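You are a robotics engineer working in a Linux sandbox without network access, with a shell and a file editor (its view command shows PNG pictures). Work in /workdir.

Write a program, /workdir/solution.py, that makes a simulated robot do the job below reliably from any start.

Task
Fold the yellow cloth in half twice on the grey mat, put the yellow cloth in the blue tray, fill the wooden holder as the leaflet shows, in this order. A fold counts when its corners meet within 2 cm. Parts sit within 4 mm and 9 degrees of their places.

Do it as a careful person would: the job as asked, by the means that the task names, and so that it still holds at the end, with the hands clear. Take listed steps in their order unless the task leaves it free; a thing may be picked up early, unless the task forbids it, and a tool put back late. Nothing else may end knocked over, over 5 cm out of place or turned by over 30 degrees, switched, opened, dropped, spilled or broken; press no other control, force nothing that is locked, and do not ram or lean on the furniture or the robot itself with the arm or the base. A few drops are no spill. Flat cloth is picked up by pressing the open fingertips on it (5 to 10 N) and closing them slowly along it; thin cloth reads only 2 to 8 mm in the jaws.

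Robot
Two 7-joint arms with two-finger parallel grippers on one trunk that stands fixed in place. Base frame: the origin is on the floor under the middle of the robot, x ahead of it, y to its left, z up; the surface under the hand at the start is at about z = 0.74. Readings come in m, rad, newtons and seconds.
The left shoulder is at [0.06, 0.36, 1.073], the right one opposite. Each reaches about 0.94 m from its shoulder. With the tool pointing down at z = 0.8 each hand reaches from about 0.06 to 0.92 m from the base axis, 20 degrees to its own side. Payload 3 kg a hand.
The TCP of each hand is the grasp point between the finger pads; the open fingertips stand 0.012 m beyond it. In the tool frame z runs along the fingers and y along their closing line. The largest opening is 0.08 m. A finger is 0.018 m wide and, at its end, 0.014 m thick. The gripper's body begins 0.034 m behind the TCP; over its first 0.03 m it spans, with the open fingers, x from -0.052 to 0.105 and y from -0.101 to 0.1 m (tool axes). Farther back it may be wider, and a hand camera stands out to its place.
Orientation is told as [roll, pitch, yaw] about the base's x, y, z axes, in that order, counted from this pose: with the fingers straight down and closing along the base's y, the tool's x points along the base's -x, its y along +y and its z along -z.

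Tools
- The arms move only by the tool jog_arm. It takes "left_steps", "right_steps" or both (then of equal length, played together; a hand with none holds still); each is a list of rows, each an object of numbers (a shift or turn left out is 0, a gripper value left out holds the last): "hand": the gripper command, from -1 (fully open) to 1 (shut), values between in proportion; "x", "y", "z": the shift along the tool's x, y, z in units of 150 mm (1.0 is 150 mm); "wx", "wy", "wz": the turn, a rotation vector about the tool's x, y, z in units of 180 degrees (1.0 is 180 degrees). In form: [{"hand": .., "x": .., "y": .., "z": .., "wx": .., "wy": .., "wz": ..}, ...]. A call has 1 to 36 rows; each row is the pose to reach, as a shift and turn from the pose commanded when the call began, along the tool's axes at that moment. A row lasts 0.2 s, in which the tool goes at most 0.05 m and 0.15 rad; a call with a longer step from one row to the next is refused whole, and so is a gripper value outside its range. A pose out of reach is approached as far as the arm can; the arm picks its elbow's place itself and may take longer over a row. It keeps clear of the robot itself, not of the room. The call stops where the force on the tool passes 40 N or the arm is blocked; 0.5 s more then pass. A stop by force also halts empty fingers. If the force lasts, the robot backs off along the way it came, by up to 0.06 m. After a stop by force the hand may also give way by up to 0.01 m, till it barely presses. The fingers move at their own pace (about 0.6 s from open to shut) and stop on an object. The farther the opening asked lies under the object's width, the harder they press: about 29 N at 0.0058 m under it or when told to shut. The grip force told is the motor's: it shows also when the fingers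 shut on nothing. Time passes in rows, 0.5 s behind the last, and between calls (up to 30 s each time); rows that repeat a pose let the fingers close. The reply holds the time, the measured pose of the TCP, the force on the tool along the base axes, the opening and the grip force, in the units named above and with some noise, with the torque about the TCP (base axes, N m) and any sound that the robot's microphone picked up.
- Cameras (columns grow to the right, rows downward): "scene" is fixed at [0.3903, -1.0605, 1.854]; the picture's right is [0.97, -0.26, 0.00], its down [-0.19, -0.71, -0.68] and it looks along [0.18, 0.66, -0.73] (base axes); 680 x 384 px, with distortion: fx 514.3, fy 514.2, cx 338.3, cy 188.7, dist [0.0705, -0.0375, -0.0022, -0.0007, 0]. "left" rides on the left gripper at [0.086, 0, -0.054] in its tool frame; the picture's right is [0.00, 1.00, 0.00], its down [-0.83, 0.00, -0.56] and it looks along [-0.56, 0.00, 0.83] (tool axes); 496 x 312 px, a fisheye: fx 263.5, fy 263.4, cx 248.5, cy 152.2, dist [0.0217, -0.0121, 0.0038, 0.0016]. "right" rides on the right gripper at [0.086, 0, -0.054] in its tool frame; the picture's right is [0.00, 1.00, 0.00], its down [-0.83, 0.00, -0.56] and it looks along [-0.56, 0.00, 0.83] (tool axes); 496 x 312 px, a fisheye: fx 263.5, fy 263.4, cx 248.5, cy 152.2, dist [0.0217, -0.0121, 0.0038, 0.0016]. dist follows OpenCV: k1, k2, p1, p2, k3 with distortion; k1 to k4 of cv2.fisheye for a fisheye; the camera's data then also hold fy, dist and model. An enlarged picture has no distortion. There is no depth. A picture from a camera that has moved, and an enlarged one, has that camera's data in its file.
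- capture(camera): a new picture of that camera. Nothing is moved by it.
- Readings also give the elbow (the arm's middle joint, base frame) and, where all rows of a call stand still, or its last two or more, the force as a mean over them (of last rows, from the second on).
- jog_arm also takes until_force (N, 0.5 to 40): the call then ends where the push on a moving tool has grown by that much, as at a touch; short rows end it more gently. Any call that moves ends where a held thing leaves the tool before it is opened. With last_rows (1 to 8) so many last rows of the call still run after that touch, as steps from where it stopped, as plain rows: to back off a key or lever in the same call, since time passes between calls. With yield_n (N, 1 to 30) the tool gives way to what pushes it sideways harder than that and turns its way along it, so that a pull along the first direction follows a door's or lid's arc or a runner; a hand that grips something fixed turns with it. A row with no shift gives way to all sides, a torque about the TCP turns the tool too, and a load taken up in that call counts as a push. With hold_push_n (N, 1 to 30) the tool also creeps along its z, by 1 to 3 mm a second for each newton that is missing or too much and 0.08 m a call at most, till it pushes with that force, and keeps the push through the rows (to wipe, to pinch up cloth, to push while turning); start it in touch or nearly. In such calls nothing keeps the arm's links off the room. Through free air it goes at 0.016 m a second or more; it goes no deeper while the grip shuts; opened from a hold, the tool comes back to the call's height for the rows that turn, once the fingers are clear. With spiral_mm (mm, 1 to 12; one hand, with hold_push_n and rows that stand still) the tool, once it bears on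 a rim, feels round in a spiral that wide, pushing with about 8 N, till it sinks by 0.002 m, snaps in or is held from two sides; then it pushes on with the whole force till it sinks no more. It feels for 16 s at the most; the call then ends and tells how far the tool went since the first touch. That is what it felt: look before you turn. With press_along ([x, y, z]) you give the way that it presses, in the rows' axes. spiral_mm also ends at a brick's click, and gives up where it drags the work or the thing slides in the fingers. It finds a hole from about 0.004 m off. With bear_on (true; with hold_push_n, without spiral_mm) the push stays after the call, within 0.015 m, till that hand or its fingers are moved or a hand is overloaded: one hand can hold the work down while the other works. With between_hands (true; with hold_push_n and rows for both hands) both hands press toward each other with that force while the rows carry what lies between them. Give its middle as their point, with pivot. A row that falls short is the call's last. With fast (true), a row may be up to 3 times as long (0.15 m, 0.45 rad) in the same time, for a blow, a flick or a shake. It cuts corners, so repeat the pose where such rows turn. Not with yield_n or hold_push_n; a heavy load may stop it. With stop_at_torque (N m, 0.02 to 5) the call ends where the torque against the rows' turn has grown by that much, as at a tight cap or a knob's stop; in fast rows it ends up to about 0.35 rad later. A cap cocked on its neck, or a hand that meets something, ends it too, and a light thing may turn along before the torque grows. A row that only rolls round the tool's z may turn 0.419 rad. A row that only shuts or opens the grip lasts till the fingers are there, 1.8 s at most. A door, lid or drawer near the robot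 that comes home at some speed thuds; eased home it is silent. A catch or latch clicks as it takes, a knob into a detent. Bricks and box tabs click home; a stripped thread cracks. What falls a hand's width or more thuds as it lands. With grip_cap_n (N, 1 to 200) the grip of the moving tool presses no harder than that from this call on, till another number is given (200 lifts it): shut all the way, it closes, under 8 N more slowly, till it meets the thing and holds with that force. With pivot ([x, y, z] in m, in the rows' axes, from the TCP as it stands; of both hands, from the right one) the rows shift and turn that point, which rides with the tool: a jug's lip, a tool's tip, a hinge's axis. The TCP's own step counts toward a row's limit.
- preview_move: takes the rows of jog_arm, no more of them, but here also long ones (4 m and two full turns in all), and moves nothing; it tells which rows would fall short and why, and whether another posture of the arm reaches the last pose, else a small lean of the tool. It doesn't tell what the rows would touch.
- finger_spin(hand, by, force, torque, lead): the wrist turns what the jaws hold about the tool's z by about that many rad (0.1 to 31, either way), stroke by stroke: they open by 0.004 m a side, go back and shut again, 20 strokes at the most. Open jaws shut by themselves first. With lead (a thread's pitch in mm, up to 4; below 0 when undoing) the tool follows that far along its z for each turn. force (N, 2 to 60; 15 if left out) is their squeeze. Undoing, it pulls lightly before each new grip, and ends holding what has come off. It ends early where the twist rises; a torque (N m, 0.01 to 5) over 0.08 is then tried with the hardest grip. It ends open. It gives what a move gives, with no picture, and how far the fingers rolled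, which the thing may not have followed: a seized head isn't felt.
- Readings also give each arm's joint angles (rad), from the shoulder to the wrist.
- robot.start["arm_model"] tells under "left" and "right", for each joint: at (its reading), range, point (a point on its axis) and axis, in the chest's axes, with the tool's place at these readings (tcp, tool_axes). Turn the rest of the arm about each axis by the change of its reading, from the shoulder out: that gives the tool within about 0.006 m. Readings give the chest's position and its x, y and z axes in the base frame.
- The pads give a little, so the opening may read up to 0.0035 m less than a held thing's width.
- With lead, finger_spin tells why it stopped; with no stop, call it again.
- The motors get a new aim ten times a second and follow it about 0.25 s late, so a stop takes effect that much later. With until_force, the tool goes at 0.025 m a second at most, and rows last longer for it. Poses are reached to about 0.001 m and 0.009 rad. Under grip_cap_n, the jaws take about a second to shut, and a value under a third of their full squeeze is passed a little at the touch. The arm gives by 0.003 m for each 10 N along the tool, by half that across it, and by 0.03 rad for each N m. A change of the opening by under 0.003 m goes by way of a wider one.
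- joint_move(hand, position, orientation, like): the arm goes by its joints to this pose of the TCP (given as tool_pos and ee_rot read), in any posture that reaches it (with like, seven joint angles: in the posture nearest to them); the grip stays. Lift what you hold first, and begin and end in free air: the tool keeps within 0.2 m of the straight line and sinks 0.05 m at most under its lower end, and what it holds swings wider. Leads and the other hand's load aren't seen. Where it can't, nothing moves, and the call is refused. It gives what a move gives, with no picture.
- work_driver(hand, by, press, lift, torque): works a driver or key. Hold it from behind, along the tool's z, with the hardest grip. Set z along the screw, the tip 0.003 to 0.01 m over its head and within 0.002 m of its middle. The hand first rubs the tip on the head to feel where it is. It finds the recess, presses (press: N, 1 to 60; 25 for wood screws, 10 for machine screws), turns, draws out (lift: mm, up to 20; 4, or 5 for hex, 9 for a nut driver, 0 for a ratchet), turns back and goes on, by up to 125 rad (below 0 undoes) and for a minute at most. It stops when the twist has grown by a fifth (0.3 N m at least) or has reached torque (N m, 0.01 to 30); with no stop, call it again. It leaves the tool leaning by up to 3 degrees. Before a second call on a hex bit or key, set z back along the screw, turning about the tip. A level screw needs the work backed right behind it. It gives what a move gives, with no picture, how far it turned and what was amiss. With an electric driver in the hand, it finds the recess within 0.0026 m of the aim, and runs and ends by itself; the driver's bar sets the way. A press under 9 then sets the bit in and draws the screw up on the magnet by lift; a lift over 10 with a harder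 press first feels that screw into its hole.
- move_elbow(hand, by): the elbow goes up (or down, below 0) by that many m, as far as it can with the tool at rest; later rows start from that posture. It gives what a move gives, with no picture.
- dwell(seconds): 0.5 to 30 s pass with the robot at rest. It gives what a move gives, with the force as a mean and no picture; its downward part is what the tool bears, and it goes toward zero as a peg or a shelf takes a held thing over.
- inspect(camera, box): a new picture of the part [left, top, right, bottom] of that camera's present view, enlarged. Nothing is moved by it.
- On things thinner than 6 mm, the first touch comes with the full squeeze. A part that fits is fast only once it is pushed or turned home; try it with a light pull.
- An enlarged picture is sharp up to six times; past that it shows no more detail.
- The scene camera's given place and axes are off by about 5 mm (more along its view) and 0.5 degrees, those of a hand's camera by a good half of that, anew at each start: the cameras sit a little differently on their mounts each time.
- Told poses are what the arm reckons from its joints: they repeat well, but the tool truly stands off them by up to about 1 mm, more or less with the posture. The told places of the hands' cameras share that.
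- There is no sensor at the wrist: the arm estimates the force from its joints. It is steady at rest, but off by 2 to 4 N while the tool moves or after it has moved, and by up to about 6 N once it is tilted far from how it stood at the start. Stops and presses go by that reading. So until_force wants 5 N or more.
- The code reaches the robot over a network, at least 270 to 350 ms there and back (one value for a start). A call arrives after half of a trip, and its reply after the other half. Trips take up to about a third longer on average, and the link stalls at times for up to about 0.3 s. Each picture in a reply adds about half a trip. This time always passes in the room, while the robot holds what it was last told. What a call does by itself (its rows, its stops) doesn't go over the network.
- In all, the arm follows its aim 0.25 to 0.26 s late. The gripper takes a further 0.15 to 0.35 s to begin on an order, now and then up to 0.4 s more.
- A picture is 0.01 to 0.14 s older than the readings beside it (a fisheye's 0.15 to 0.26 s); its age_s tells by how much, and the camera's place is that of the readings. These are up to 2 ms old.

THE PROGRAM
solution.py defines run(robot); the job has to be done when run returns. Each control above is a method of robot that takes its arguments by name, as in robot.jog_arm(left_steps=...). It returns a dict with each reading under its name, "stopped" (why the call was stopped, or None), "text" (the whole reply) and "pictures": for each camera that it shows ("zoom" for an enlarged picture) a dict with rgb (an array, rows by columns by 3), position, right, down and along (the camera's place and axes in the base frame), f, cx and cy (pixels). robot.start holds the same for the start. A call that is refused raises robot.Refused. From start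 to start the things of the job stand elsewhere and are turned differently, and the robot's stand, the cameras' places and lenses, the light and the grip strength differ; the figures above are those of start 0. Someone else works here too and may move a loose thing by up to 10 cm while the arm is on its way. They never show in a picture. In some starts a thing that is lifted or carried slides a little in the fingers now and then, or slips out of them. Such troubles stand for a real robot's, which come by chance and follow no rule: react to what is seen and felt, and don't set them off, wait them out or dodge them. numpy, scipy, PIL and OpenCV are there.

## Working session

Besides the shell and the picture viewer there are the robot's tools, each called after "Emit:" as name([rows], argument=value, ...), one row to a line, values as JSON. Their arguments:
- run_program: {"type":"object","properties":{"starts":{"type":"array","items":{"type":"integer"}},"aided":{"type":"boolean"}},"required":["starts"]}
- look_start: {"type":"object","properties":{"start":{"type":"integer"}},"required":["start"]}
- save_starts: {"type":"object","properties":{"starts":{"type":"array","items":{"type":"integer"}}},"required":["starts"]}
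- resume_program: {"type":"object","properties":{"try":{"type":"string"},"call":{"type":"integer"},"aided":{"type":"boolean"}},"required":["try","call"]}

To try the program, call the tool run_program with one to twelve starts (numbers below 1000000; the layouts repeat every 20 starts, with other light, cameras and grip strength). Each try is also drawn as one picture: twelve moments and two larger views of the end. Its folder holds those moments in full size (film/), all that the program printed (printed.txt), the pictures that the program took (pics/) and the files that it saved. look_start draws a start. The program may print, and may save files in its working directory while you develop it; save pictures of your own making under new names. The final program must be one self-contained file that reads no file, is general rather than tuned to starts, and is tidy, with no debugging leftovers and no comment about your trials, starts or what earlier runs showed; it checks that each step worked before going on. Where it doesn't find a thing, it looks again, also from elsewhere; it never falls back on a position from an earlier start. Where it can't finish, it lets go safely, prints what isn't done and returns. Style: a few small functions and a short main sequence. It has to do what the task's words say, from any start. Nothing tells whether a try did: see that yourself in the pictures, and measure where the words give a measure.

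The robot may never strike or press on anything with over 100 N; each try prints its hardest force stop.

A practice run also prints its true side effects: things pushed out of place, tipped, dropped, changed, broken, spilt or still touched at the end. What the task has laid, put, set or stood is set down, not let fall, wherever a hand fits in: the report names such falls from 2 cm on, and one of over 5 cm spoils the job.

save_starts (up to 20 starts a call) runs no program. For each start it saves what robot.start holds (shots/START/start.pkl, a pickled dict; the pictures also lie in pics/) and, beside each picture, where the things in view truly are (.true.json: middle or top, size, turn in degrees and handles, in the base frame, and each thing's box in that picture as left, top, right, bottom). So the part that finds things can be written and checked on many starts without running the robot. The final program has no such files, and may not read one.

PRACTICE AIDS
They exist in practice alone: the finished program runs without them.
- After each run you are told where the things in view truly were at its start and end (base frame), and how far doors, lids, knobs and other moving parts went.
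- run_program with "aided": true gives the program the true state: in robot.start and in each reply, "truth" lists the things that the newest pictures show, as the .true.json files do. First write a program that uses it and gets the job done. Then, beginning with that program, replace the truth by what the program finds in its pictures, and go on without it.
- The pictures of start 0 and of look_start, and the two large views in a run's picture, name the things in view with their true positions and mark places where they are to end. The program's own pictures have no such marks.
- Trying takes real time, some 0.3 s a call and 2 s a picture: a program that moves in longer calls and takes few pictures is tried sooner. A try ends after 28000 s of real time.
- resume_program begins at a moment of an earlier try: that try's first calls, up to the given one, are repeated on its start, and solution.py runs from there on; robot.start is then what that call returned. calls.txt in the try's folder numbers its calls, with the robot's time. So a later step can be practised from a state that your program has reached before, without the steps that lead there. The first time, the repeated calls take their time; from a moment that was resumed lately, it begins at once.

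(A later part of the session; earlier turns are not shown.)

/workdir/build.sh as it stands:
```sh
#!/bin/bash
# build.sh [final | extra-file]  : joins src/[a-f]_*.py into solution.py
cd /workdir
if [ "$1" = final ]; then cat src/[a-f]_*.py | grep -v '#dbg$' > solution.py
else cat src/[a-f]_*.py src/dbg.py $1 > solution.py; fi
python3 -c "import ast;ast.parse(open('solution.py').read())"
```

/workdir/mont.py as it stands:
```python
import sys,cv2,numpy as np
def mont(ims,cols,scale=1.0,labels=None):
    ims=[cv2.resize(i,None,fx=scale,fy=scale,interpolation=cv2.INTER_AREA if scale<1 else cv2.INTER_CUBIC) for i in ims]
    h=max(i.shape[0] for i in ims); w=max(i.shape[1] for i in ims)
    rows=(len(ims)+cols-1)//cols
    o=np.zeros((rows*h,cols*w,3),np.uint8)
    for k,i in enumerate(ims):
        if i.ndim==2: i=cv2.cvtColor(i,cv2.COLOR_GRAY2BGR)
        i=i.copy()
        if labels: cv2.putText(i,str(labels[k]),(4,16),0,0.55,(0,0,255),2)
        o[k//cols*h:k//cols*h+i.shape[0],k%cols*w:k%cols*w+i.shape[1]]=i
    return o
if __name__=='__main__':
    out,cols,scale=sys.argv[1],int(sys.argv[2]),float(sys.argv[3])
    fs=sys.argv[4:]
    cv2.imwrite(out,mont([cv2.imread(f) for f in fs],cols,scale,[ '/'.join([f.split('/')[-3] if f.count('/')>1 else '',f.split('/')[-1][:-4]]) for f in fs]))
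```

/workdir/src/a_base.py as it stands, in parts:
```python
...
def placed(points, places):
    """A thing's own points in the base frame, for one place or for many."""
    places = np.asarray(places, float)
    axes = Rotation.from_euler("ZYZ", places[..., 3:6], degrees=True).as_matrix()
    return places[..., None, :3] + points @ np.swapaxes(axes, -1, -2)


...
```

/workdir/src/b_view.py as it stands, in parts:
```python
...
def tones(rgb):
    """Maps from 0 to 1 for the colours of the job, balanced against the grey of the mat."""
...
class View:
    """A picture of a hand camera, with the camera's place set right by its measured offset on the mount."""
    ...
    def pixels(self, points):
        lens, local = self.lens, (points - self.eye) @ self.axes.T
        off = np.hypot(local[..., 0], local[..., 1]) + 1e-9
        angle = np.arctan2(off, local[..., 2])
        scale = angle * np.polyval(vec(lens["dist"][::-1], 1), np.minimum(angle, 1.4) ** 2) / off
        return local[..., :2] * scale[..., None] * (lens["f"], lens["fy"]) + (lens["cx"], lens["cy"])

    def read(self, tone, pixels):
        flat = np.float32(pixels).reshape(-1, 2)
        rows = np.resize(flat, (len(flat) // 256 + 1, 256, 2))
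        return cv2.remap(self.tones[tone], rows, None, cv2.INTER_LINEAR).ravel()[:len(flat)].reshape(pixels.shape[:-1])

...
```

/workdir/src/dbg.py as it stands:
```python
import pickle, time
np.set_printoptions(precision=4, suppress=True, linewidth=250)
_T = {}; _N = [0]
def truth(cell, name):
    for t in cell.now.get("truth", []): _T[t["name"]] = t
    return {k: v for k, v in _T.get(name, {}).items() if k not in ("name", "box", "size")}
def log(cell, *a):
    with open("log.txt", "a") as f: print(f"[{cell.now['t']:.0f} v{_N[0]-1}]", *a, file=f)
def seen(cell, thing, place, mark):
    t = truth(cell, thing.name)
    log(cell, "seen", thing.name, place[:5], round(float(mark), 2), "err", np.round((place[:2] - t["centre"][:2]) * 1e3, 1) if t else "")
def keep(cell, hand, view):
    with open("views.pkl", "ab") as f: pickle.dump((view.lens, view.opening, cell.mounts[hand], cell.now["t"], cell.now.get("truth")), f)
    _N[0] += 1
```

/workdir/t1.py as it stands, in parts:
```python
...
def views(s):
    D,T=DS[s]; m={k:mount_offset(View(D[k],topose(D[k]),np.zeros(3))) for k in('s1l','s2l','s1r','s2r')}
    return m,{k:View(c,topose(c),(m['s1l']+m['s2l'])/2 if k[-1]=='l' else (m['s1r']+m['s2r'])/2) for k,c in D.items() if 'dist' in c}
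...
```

```bash
cd /workdir
head -12 runs/016_start1020/log.txt; head -12 runs/016_start1024/log.txt; grep -v "seen " runs/016_start1021/log.txt | sed "s/'foot_top_z.*//; s/  */ /g" | cut -c1-230 | head -44
```

```text
[10 v3] mount left [array([-0.0011,  0.0006, -0.0026]), array([-0.0012,  0.0006, -0.0026])]
[10 v3] mount right [array([0.0006, 0.0021, 0.0002]), array([0.0006, 0.0022, 0.0003])]
[10 v3] edges 0.6860000000000004 -0.6319999999999999
[10 v3] seen oil bottle [ 0.9853 -0.3987  0.7535 30.8404 90.    ] 0.09 err [ 495.3 -111.7]
[10 v3] seen cleaner bottle [  1.0224  -0.376    0.7585 111.7554  90.    ] 0.16 err [ 506.4 -228. ]
[10 v3] seen finger cot jar [  1.0083  -0.4294   0.765  128.9438  90.    ] 0.21 err [376.3  38.6]
[10 v3] seen dusting brush [   1.0055   -0.6029    0.7515 -185.6852   90.    ] 0.16 err [ 458.5 -274.9]
[10 v3] seen deburring stone [  0.9639  -0.3455   0.7775 -66.0416   0.    ] 0.31 err [ 388.9 -196.5]
[10 v3] seen wooden holder [ 0.7056 -0.2864  0.754   0.0678  0.    ] 0.93 err [ 0.6 -1.4]
[10 v3] seen blue tray [  0.6243   0.3874   0.754  -15.9995   0.    ] 0.42 err [33.3 -5.6]
[10 v3] seen leaflet [ 1.098  -0.2656  0.8725 35.2256  0.    ] 0.24 err 
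[48 v7] seen oil bottle [ 0.9347 -0.3932  0.787   0.      0.    ] 0.08 err [ 444.7 -106.2]
[12 v3] mount left [array([-0.0032, -0.0017,  0.0016]), array([-0.0032, -0.0017,  0.0016])]
[12 v3] mount right [array([ 0.0031, -0.0057, -0.0052]), array([ 0.0031, -0.0057, -0.0054])]
[12 v3] edges 0.3 -0.8
[12 v3] seen oil bottle [ 0.6969 -0.1671  0.787   0.      0.    ] 0.51 err [1.9 0.9]
[12 v3] seen cleaner bottle [ 0.6333 -0.1969  0.79    0.      0.    ] 0.42 err [1.3 2.1]
[12 v3] seen finger cot jar [ 0.6538 -0.5953  0.765  94.3322 90.    ] 0.13 err [-213.2 -197.3]
[12 v3] seen dusting brush [ 0.7438 -0.3237  0.787   0.      0.    ] 0.51 err [1.8 3.3]
[12 v3] seen deburring stone [  0.7504  -0.0797   0.7775 -43.5994   0.    ] 0.1 err [-36.6  -0.7]
[12 v3] seen wooden holder [ 0.6356 -0.6663  0.754   0.4612  0.    ] 0.2 err 
[12 v3] seen blue tray [ 0.7889  0.4054  0.754  -3.3345  0.    ] 0.84 err 
[12 v3] seen leaflet [ 0.6537 -0.5216  0.8725  0.5762  0.    ] 0.19 err 
[40 v7] seen finger cot jar [ 0.6016 -0.5945  0.769   0.      0.    ] 0.16 err [-265.4 -196.5]
[9 v3] mount left [array([-0.0017, 0.0009, 0.0013]), array([-0.0016, 0.0009, 0.0013])]
[9 v3] mount right [array([ 0.0006, -0.0022, -0.0009]), array([ 0.0007, -0.0021, -0.001 ])]
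[9 v3] edges 0.47600000000000015 -0.5999999999999999
[40 v5] label 1.4999999999999716 7.5 true -6.0
[42 v6] label 1.4999999999999716 7.5 true -6.0
[45 v7] label 1.4999999999999716 4.5 true -6.0
[45 v7] plan oil bottle 2.67 [60. 0. 0.064] [ 0.7776 -0.3514 0.793 0.2672 0. 0. ] [ 0.5186 -0.1232 0.804 61.5 0. 0. 0.045 ] [ 0.7776 -0.3514 0.81 60.2672 0. 0. 0. ]
[59 v8] gripped 0.0262 [-0. -0.0002 0.0001 -0.4227 0.1003 -0.0554 -0.045 ] {'centre': [0.52, -0.123, 0.787], 'yaw': -96.0, 'tilt': 1, 
[63 v9] in hand [ 0.0005 0.0009 -0.0008 0. 1.1435 0. ] [0.5772 0.5793] width 0.0262 true [-0.0005 -0.0007 0.0003] 1
[67 v9] over rim [ 0.0004 -0.0002 0.0005 -0.2374 0.2464 -0.1462 0. ] [ 0.0008 -0.0013 0.027 ]
[69 v9] lowered [ 0.0002 0.0003 -0.0004 0.1636 0.0002 0.0003 0. ] [0.1, -0.7, 2.0] {'centre': [0.779, -0.351, 0.793], 'yaw': -97.0, 'tilt': 1, 
[76 v10] SEATED oil bottle 0.3895978727142444 {'centre': [0.779, -0.351, 0.793], 'yaw': -97.0, 'tilt': 0, 
[79 v11] label -178.5 55.5 true -164.0
[87 v12] label -178.5 4.5 true -164.0
[87 v12] plan cleaner bottle 3.52 [135. 0. 0.071] [ 0.7754 -0.2972 0.796 0.362 0. 0. ] [ 0.5485 -0.2865 0.811 -43.5 0. 0. 0.055 ] [ 0.7754 -0.2972 0.817 135.362 0. 0. 0. ]
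[106 v13] gripped 0.0366 [ 0.0011 -0.0002 0. -0.1024 -0.1146 -0.2865 -0.055 ] {'centre': [0.55, -0.29, 0.79], 'yaw': 106.0, 'tilt': 0, 
[113 v14] in hand [-0.0073 0.0073 -0.0053 0. 7.2881 0. ] [0.0206 0.2789] width 0.0366 true [-0.0017 -0.0009 -0.0005] 0
[117 v14] over rim [ 0.0004 0.0001 -0.0002 -0.2854 -0.2038 -0.3638 0. ] [-0.0009 0.0006 0.026 ]
[120 v14] lowered [ 0.0003 -0.0007 -0.0002 -0.285 0.2439 -0.0834 0. ] [1.1, -2.4, 1.3] {'centre': [0.776, -0.296, 0.796], 'yaw': -76.0, 'tilt': 1, 
[129 v15] SEATED cleaner bottle 0.2862869376263989 {'centre': [0.776, -0.296, 0.796], 'yaw': -76.0, 'tilt': 0, 
[132 v16] label -178.5 58.5 true 140.0
[140 v17] label -133.5 13.5 true 140.0
[143 v18] label 148.5 1.5 true 140.0
[143 v18] plan finger cot jar 5.53 [285. 24. 0.05] [ 0.7532 -0.2335 0.775 0.1023 0. 0. ] [ 0.7651 -0.0702 0.79 73.5 6.8164 23.0117 0.068 ] [ 0.7532 -0.2335 0.796 -74.8977 6.253 -23.1711 0. ]
[158 v19] gripped 0.0477 [-0.0001 0.0003 -0.0002 0.0105 -0.0348 -0.102 -0.068 ] {'centre': [0.767, -0.072, 0.769], 'yaw': 50.0, 'tilt': 0, 
[164 v20] in hand [-0.0002 0.0008 0.0027 0. 13.3877 0. ] [0.1217 0.1445] width 0.0477 true [0.0006 0.0005 0.0005] 0
[168 v20] over rim [ 0.0001 -0.0002 -0.0003 0.1182 -0.0564 -0.0157 0. ] [-0.0001 0.0005 0.025 ]
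[171 v20] lowered [ 0.0005 -0.0005 0.0004 0.0036 -0.1025 -0.0282 0. ] [1.7, -1.6, 2.8] {'centre': [0.753, -0.232, 0.775], 'yaw': -99.0, 'tilt': 0, 
[178 v21] SEATED finger cot jar 0.5305160332784279 {'centre': [0.753, -0.232, 0.775], 'yaw': -99.0, 'tilt': 0, 
[181 v22] plan dusting brush 3.44 [30. 12. 0.064] [ 0.7276 -0.3515 0.793 0.521 0. 0. ] [ 0.6323 -0.3692 0.804 30. 10.3923 6. 0.038 ] [ 0.7276 -0.3515 0.81 30.521 10.3373 6.0943 0. ]
[195 v23] gripped 0.0166 [-0.0003 0.0004 0. 0.3853 0.1487 0.3769 -0.038 ] {'centre': [0.633, -0.369, 0.787], 'yaw': -100.0, 'tilt': 1, 
[198 v24] in hand [ 0.0096 0.0057 -0.0036 0. 9.9826 0. ] [0.0765 0.4856] width 0.0166 true [ 0.0001 -0.0007 0.0007] 1
[202 v24] over rim [ 0.0003 -0.0006 0.0003 0.0723 0.2734 -0.2298 0. ] [-0.0101 -0.0075 0.028 ]
[204 v24] lowered [ 0.0008 -0.0009 0.0209 0.0379 0.3307 0.2319 0. ] [-0.8, -0.5, 0.7] {'centre': [0.719, -0.359, 0.815], 'yaw': -99.0, 'tilt': 11, 
[210 v24] STOP stopped in row 3 (right hand): it sank and bears again, or is held from two sides; the commanded pose is now the measured one
[210 v24] SPIRAL [ 0.0095 0.0055 -0.0011 -0.0256 -1.7231 -1.0218 0. ] t: 210.4
left_tool_pos: [0.422, 0.4809, 1.0496]
left_ee_rot: [0.004, -0.002, -0.005]
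left_ft_force: [-0.2, 0.1, -0.8]
left_mean force: [-0.47, 0.1, -0.83]
left_torque: [-0.08, -0.07, 0.05]
left_width: 0.08
left_grip_force: 0.0
left_joint angles: [-0.086, -0.503, -0.225, 2.62, -0.131, 1.014, -0.22]
```

```bash
cd /workdir && cat > lv.py <<'EOF'
import pickle,glob,cv2,numpy as np,time,sys
from mont import mont
exec(''.join(open(f).read() for f in sorted(glob.glob('/workdir/src/[a-f]_*.py'))))
np.set_printoptions(precision=4,suppress=True,linewidth=200)
def log(cell,*a): pass
def seen(*a): pass
def truth(*a): return {}
def raw(run):
    f=open(glob.glob(f'/workdir/runs/{run}/views.pkl')[0],'rb'); L=[]
    while True:
        try: L.append(pickle.load(f))
        except EOFError: return L
def load(run,idx=None):
    L=raw(run); last={tuple(r[2][0]):r[2] for r in L}; out={}
    for i in (range(len(L)) if idx is None else idx):
        r=L[i]; v=View(r[0],r[1],last[tuple(r[2][0])]); v.T={t['name']:t for t in r[4] or []}; v.t=r[3]; out[i]=v
    return out
def bgr(v): return cv2.cvtColor(v.lens['rgb'],cv2.COLOR_RGB2BGR)
def draw(im,v,thing,place,col=(255,0,255)):
    for _,p in thing.solids: cv2.polylines(im,[cv2.convexHull((v.pixels(placed(p,place))*16).round().astype(np.int32))],True,col,1,cv2.LINE_AA,4)
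    return im
def shade(v):
    im=bgr(v); e=cv2.Canny((v.tones['clear']*255).astype(np.uint8),50,100); im[e>0]=(0,255,0); return im
if __name__=='__main__':
    ims=[];lab=[]
    for a in sys.argv[2:]:
        run,idx=a.split(':'); run=run.replace('/','_start')
        for i,v in load(run,[int(k) for k in idx.split(',')]).items(): ims.append(bgr(v)); lab.append(f'{a.split(":")[0]} v{i}')
    c=int(sys.argv[1]); cv2.imwrite('v/a.png',mont(ims,c,min(1,3.2/c),lab))
EOF
python3 - <<'EOF'
from lv import *
ims=[]
W=load('016_start1021',[9,14,20,24,25,15])
for i,v in W.items(): ims.append(shade(v))
for r in('016_start1020','016_start1024'):
    for i,v in load(r,[0,1,3]).items(): ims.append(shade(v))
cv2.imwrite('v/a.png',mont(ims,3))
EOF
grep -v "seen " runs/016_start1021/log.txt | grep "^\[" | sed "s/'foot_top_z.*//; s/  */ /g" | cut -c1-230 | sed -n 35,42p
```

```text
[210 v24] STOP stopped in row 3 (right hand): it sank and bears again, or is held from two sides; the commanded pose is now the measured one
[210 v24] SPIRAL [ 0.0095 0.0055 -0.0011 -0.0256 -1.7231 -1.0218 0. ] t: 210.4
[217 v25] SEATED dusting brush 0.29127782382791295 {'centre': [0.73, -0.351, 0.793], 'yaw': -99.0, 'tilt': 0, 
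[220 v26] plan deburring stone 2.78 [0. 0. 0.062] [ 0.586 -0.21 0.7775 0. 0. 0. ] [ 0.5449 -0.2117 0.802 -12.795 0. 0. 0.043 ] [ 0.586 -0.21 0.802 0. 0. 0. 0. ]
[231 v27] gripped 0.0246 [-0.0001 0.0004 0. 0.2992 0.2521 -0.1779 -0.043 ] {'centre': [0.546, -0.211, 0.777], 'yaw': -104.0, 'tilt': 0, 
[233 v28] in hand [ 0.0027 0. -0.0014 0. 2.3235 0. ] [0.6903 0.6606] width 0.0246 true [0.0002 0.0001 0.0003] 0
[236 v28] set down [ 0.0001 -0.0003 0.0002 -0.1851 0.2288 -0.0005 0. ] {'centre': [0.586, -0.21, 0.778], 'yaw': -90.0, 'tilt': 0, 
[242 v29] plan deburring stone 2.74 [0. 0. 0.062] [ 0.586 -0.21 0.7775 0. 0. 0. ] [ 0.5853 -0.2106 0.802 -0.1456 0. 0. 0.043 ] [ 0.586 -0.21 0.802 0. 0. 0. 0. ]
```

View /workdir/v/a.png

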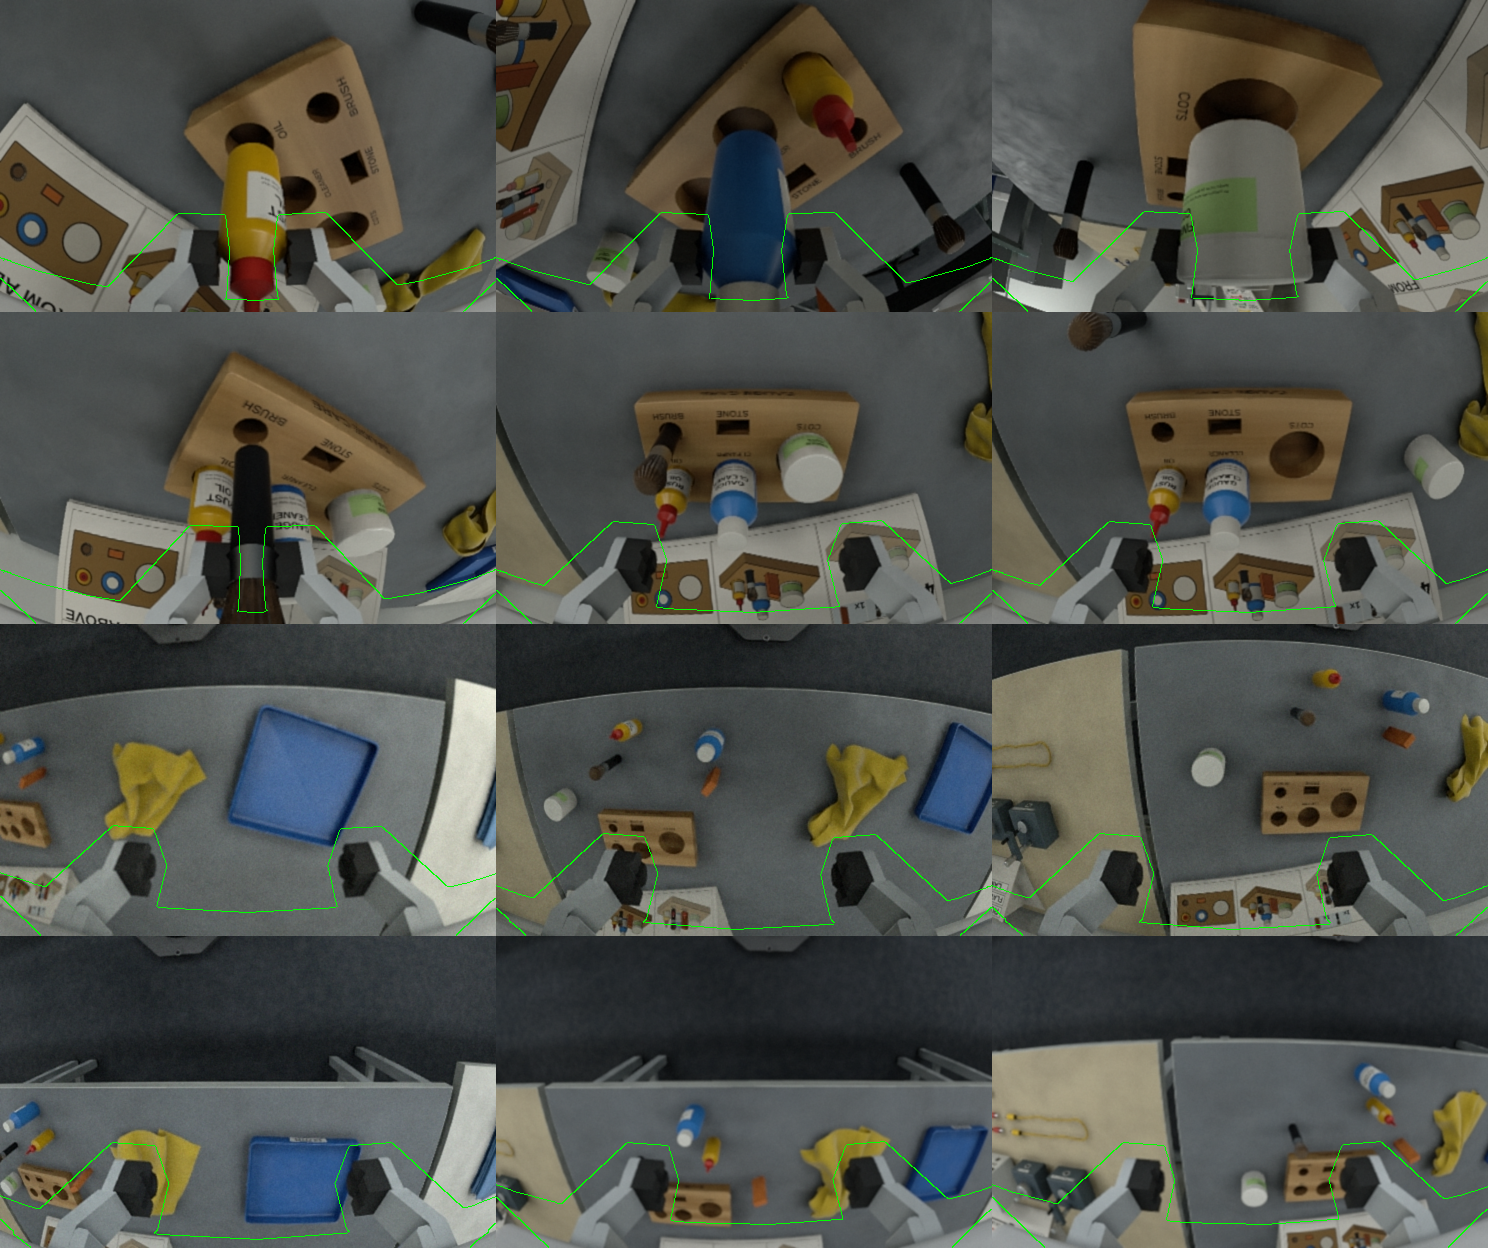

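```bash
cd /workdir && ls && cat build.sh && wc -l src/*.py && cat src/a_base.py
```

```text
Q.pkl
build.sh
cal.py
cal2.py
col.py
ld.py
lv.py
mk.sh
mont.py
pics
prof.py
runs
shots
solution.py
src
start0
t1.py
truth.py
v
#!/bin/bash
# build.sh [final | extra-file]  : joins src/[a-f]_*.py into solution.py
cd /workdir
if [ "$1" = final ]; then cat src/[a-f]_*.py | grep -v '#dbg$' > solution.py
else cat src/[a-f]_*.py src/dbg.py $1 > solution.py; fi
python3 -c "import ast;ast.parse(open('solution.py').read())"
  163 src/a_base.py
  136 src/b_view.py
  213 src/c_cell.py
  325 src/d_parts.py
   14 src/dbg.py
   32 src/e1.py
   18 src/e2.py
   58 src/e3.py
   11 src/e4.py
   68 src/e5.py
   22 src/e6.py
   13 src/e7.py
   27 src/e8.py
   34 src/f_main.py
  119 src/xlib.py
 1253 total
"""Folds the yellow cloth twice, lays it in the blue tray and fills the wooden holder.

Lengths are in metres and angles in degrees, in the base frame.
A hand pose is (x, y, z, yaw, lean_x, lean_y, opening); the lean is the way the fingers point.
A thing's place is (x, y, z, yaw, tip, spin): its middle, and turns about its z, y and z.
"""
import cv2
import numpy as np
from scipy.spatial import cKDTree
from scipy.spatial.transform import Rotation

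MAT = 0.74
TIPS = 0.012
HANDS = ("left", "right")
SIDE = {"left": 1, "right": -1}
FINGERS_DOWN = np.diag([-1.0, 1.0, -1.0])


class Trouble(Exception):
    """A step did not work."""


# ---------------------------------------------------------------- geometry

def vec(*parts):
    return np.hstack(parts).astype(float)


def norm(v):
    return np.linalg.norm(v, axis=-1)


def unit(v):
    return v / (norm(v)[..., None] + 1e-12)


def way(angle):
    return np.stack([np.cos(np.radians(angle)), np.sin(np.radians(angle))], -1)


def bearing(v):
    return np.degrees(np.arctan2(v[..., 1], v[..., 0]))


def wrap(angle, near=0.0, period=360.0):
    return near + (angle - near + period / 2) % period - period / 2


def grid(*axes):
    return np.stack(np.meshgrid(*axes, indexing="ij"), -1).reshape(-1, len(axes)).astype(float)


def leaning(lean):
    return Rotation.from_rotvec(np.radians([lean[1], -lean[0], 0])).as_matrix()


def tool_axes(pose):
    return leaning(pose[4:6]) @ Rotation.from_euler("z", pose[3], degrees=True).as_matrix() @ FINGERS_DOWN


def hand_pose(hand, position, axes, opening):
    """The pose of a tool with these axes; its yaw is counted within the wrist's range."""
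    lean = unit(axes[:2, 2]) * np.degrees(np.arccos(np.clip(-axes[2, 2], -1, 1)))
    yaw = bearing((leaning(lean).T @ axes @ FINGERS_DOWN)[:2, 0])
    return vec(position, wrap(yaw, easy_yaw(hand, position)), lean, opening)


def shoulder(hand):
    return vec(0.06, 0.36 * SIDE[hand], 1.073)


def easy_yaw(hand, position):
    """The yaw in the middle of the wrist's range."""
    return bearing(position[:2] - shoulder(hand)[:2]) - 45 * SIDE[hand]


def within_reach(hand, pose):
    along = tool_axes(pose)[:, 2]
    flange = pose[:3] - 0.207 * along - shoulder(hand)
    wrist = flange - 0.088 * unit(flange - along * (flange @ along))
    return 0.27 < norm(wrist) < 0.706 and abs(pose[3] - easy_yaw(hand, pose)) < 140


def moved(pose, by=(0, 0), up=0.0, z=None, opening=None):
    """A copy of a pose, shifted, set to a height or given another opening."""
    pose = np.array(pose, float)
    pose[:2] += by
    pose[2] = pose[2] + up if z is None else z
    if opening is not None:
        pose[6] = opening
    return pose


def placed(points, places):
    """A thing's own points in the base frame, for one place or for many."""
    places = np.asarray(places, float)
    axes = Rotation.from_euler("ZYZ", places[..., 3:6], degrees=True).as_matrix()
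    return places[..., None, :3] + points @ np.swapaxes(axes, -1, -2)


def turned(*profile):
    """Points on the rims of a round solid, from its (height, radius) pairs."""
    return np.array([vec(r * way(a), z) for z, r in profile for a in range(0, 360, 20)])


def block(x, y, z):
    return grid([-x / 2, x / 2], [-y / 2, y / 2], [0, z])


# ---------------------------------------------------------------- the things of the job

class Thing:
    """A rigid thing: the convex solids it shows, by colour, points that fill it, and where it was last seen."""

    def __init__(self, name, height, radius, solids, bulk=None, **facts):
        if bulk is None:
            rims = np.vstack([points for _, points in solids] + [turned((height, 0.002))])
            bulk = np.vstack([rims[rims[:, 2] > 0][::2] * (1, 1, k) for k in np.linspace(0, 1, 7)])
        self.name, self.height, self.radius = name, height, radius
        self.solids = [(tone, points - (0, 0, height / 2)) for tone, points in solids]
        self.bulk = bulk - (0, 0, height / 2)
        self.place = self.label = self.period = None
        self.seated = False
        self.__dict__.update(facts)


def make_parts():
    """The parts in the leaflet's order. A pocket is (x, y) on the holder, a label (colour, low, high, arc)."""
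    return [
        Thing("oil bottle", 0.094, 0.0135,
              [("yellow", turned((0, 0.0135), (0.059, 0.0135), (0.067, 0.008))),
               ("red", turned((0.067, 0.008), (0.076, 0.008)))],
              pocket=(0.024, -0.066), grip=0.064, grip_width=0.027, label=("yellow", 0.024, 0.043, 140)),
        Thing("cleaner bottle", 0.1, 0.0185,
              [("blue", turned((0, 0.0185), (0.072, 0.0185), (0.083, 0.0105))),
               ("white", turned((0.083, 0.0105), (0.1, 0.0105)))],
              pocket=(0.022, -0.012), grip=0.071, grip_width=0.037, label=("blue", 0.030, 0.058, 130)),
        Thing("finger cot jar", 0.058, 0.025,
              [("white", turned((0, 0.024), (0.058, 0.025))), ("white", turned((0.058, 0.0248)))],
              pocket=(0.0, 0.052), grip=0.05, grip_width=0.05, label=("green", 0.021, 0.032, 130)),
        Thing("dusting brush", 0.094, 0.0115,
              [("black", turned((0, 0.0085), (0.053, 0.0085))),
               ("brown", turned((0.066, 0.008), (0.086, 0.0115), (0.094, 0.008)))],
              pocket=(-0.026, -0.066), grip=0.064, grip_width=0.02),
        Thing("deburring stone", 0.075, 0.0135,
              [("orange", block(0.0115, 0.0245, 0.075))],
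              pocket=(-0.030, -0.012), grip=0.062, grip_width=0.025, period=180),
    ]


def make_box(name, tone, x, y, period):
    top = grid(np.linspace(-x / 2, x / 2, 13), np.linspace(-y / 2, y / 2, 13), [0.014, 0.028])
    return Thing(name, 0.028, np.hypot(x, y) / 2, [(tone, block(x, y, 0.028))], top, period=period)


def make_leaflet():
    def sheet(across, upward):
        return np.array([(0.084 * (k - 1), y, 0.265 * k) for y, k in grid(across, upward)])

    return Thing("leaflet", 0.265, 0.23, [("white", sheet([-0.21, 0.21], [0, 1]))],
                 sheet(np.linspace(-0.25, 0.25, 26), np.linspace(0, 1, 14)), period=360)
```

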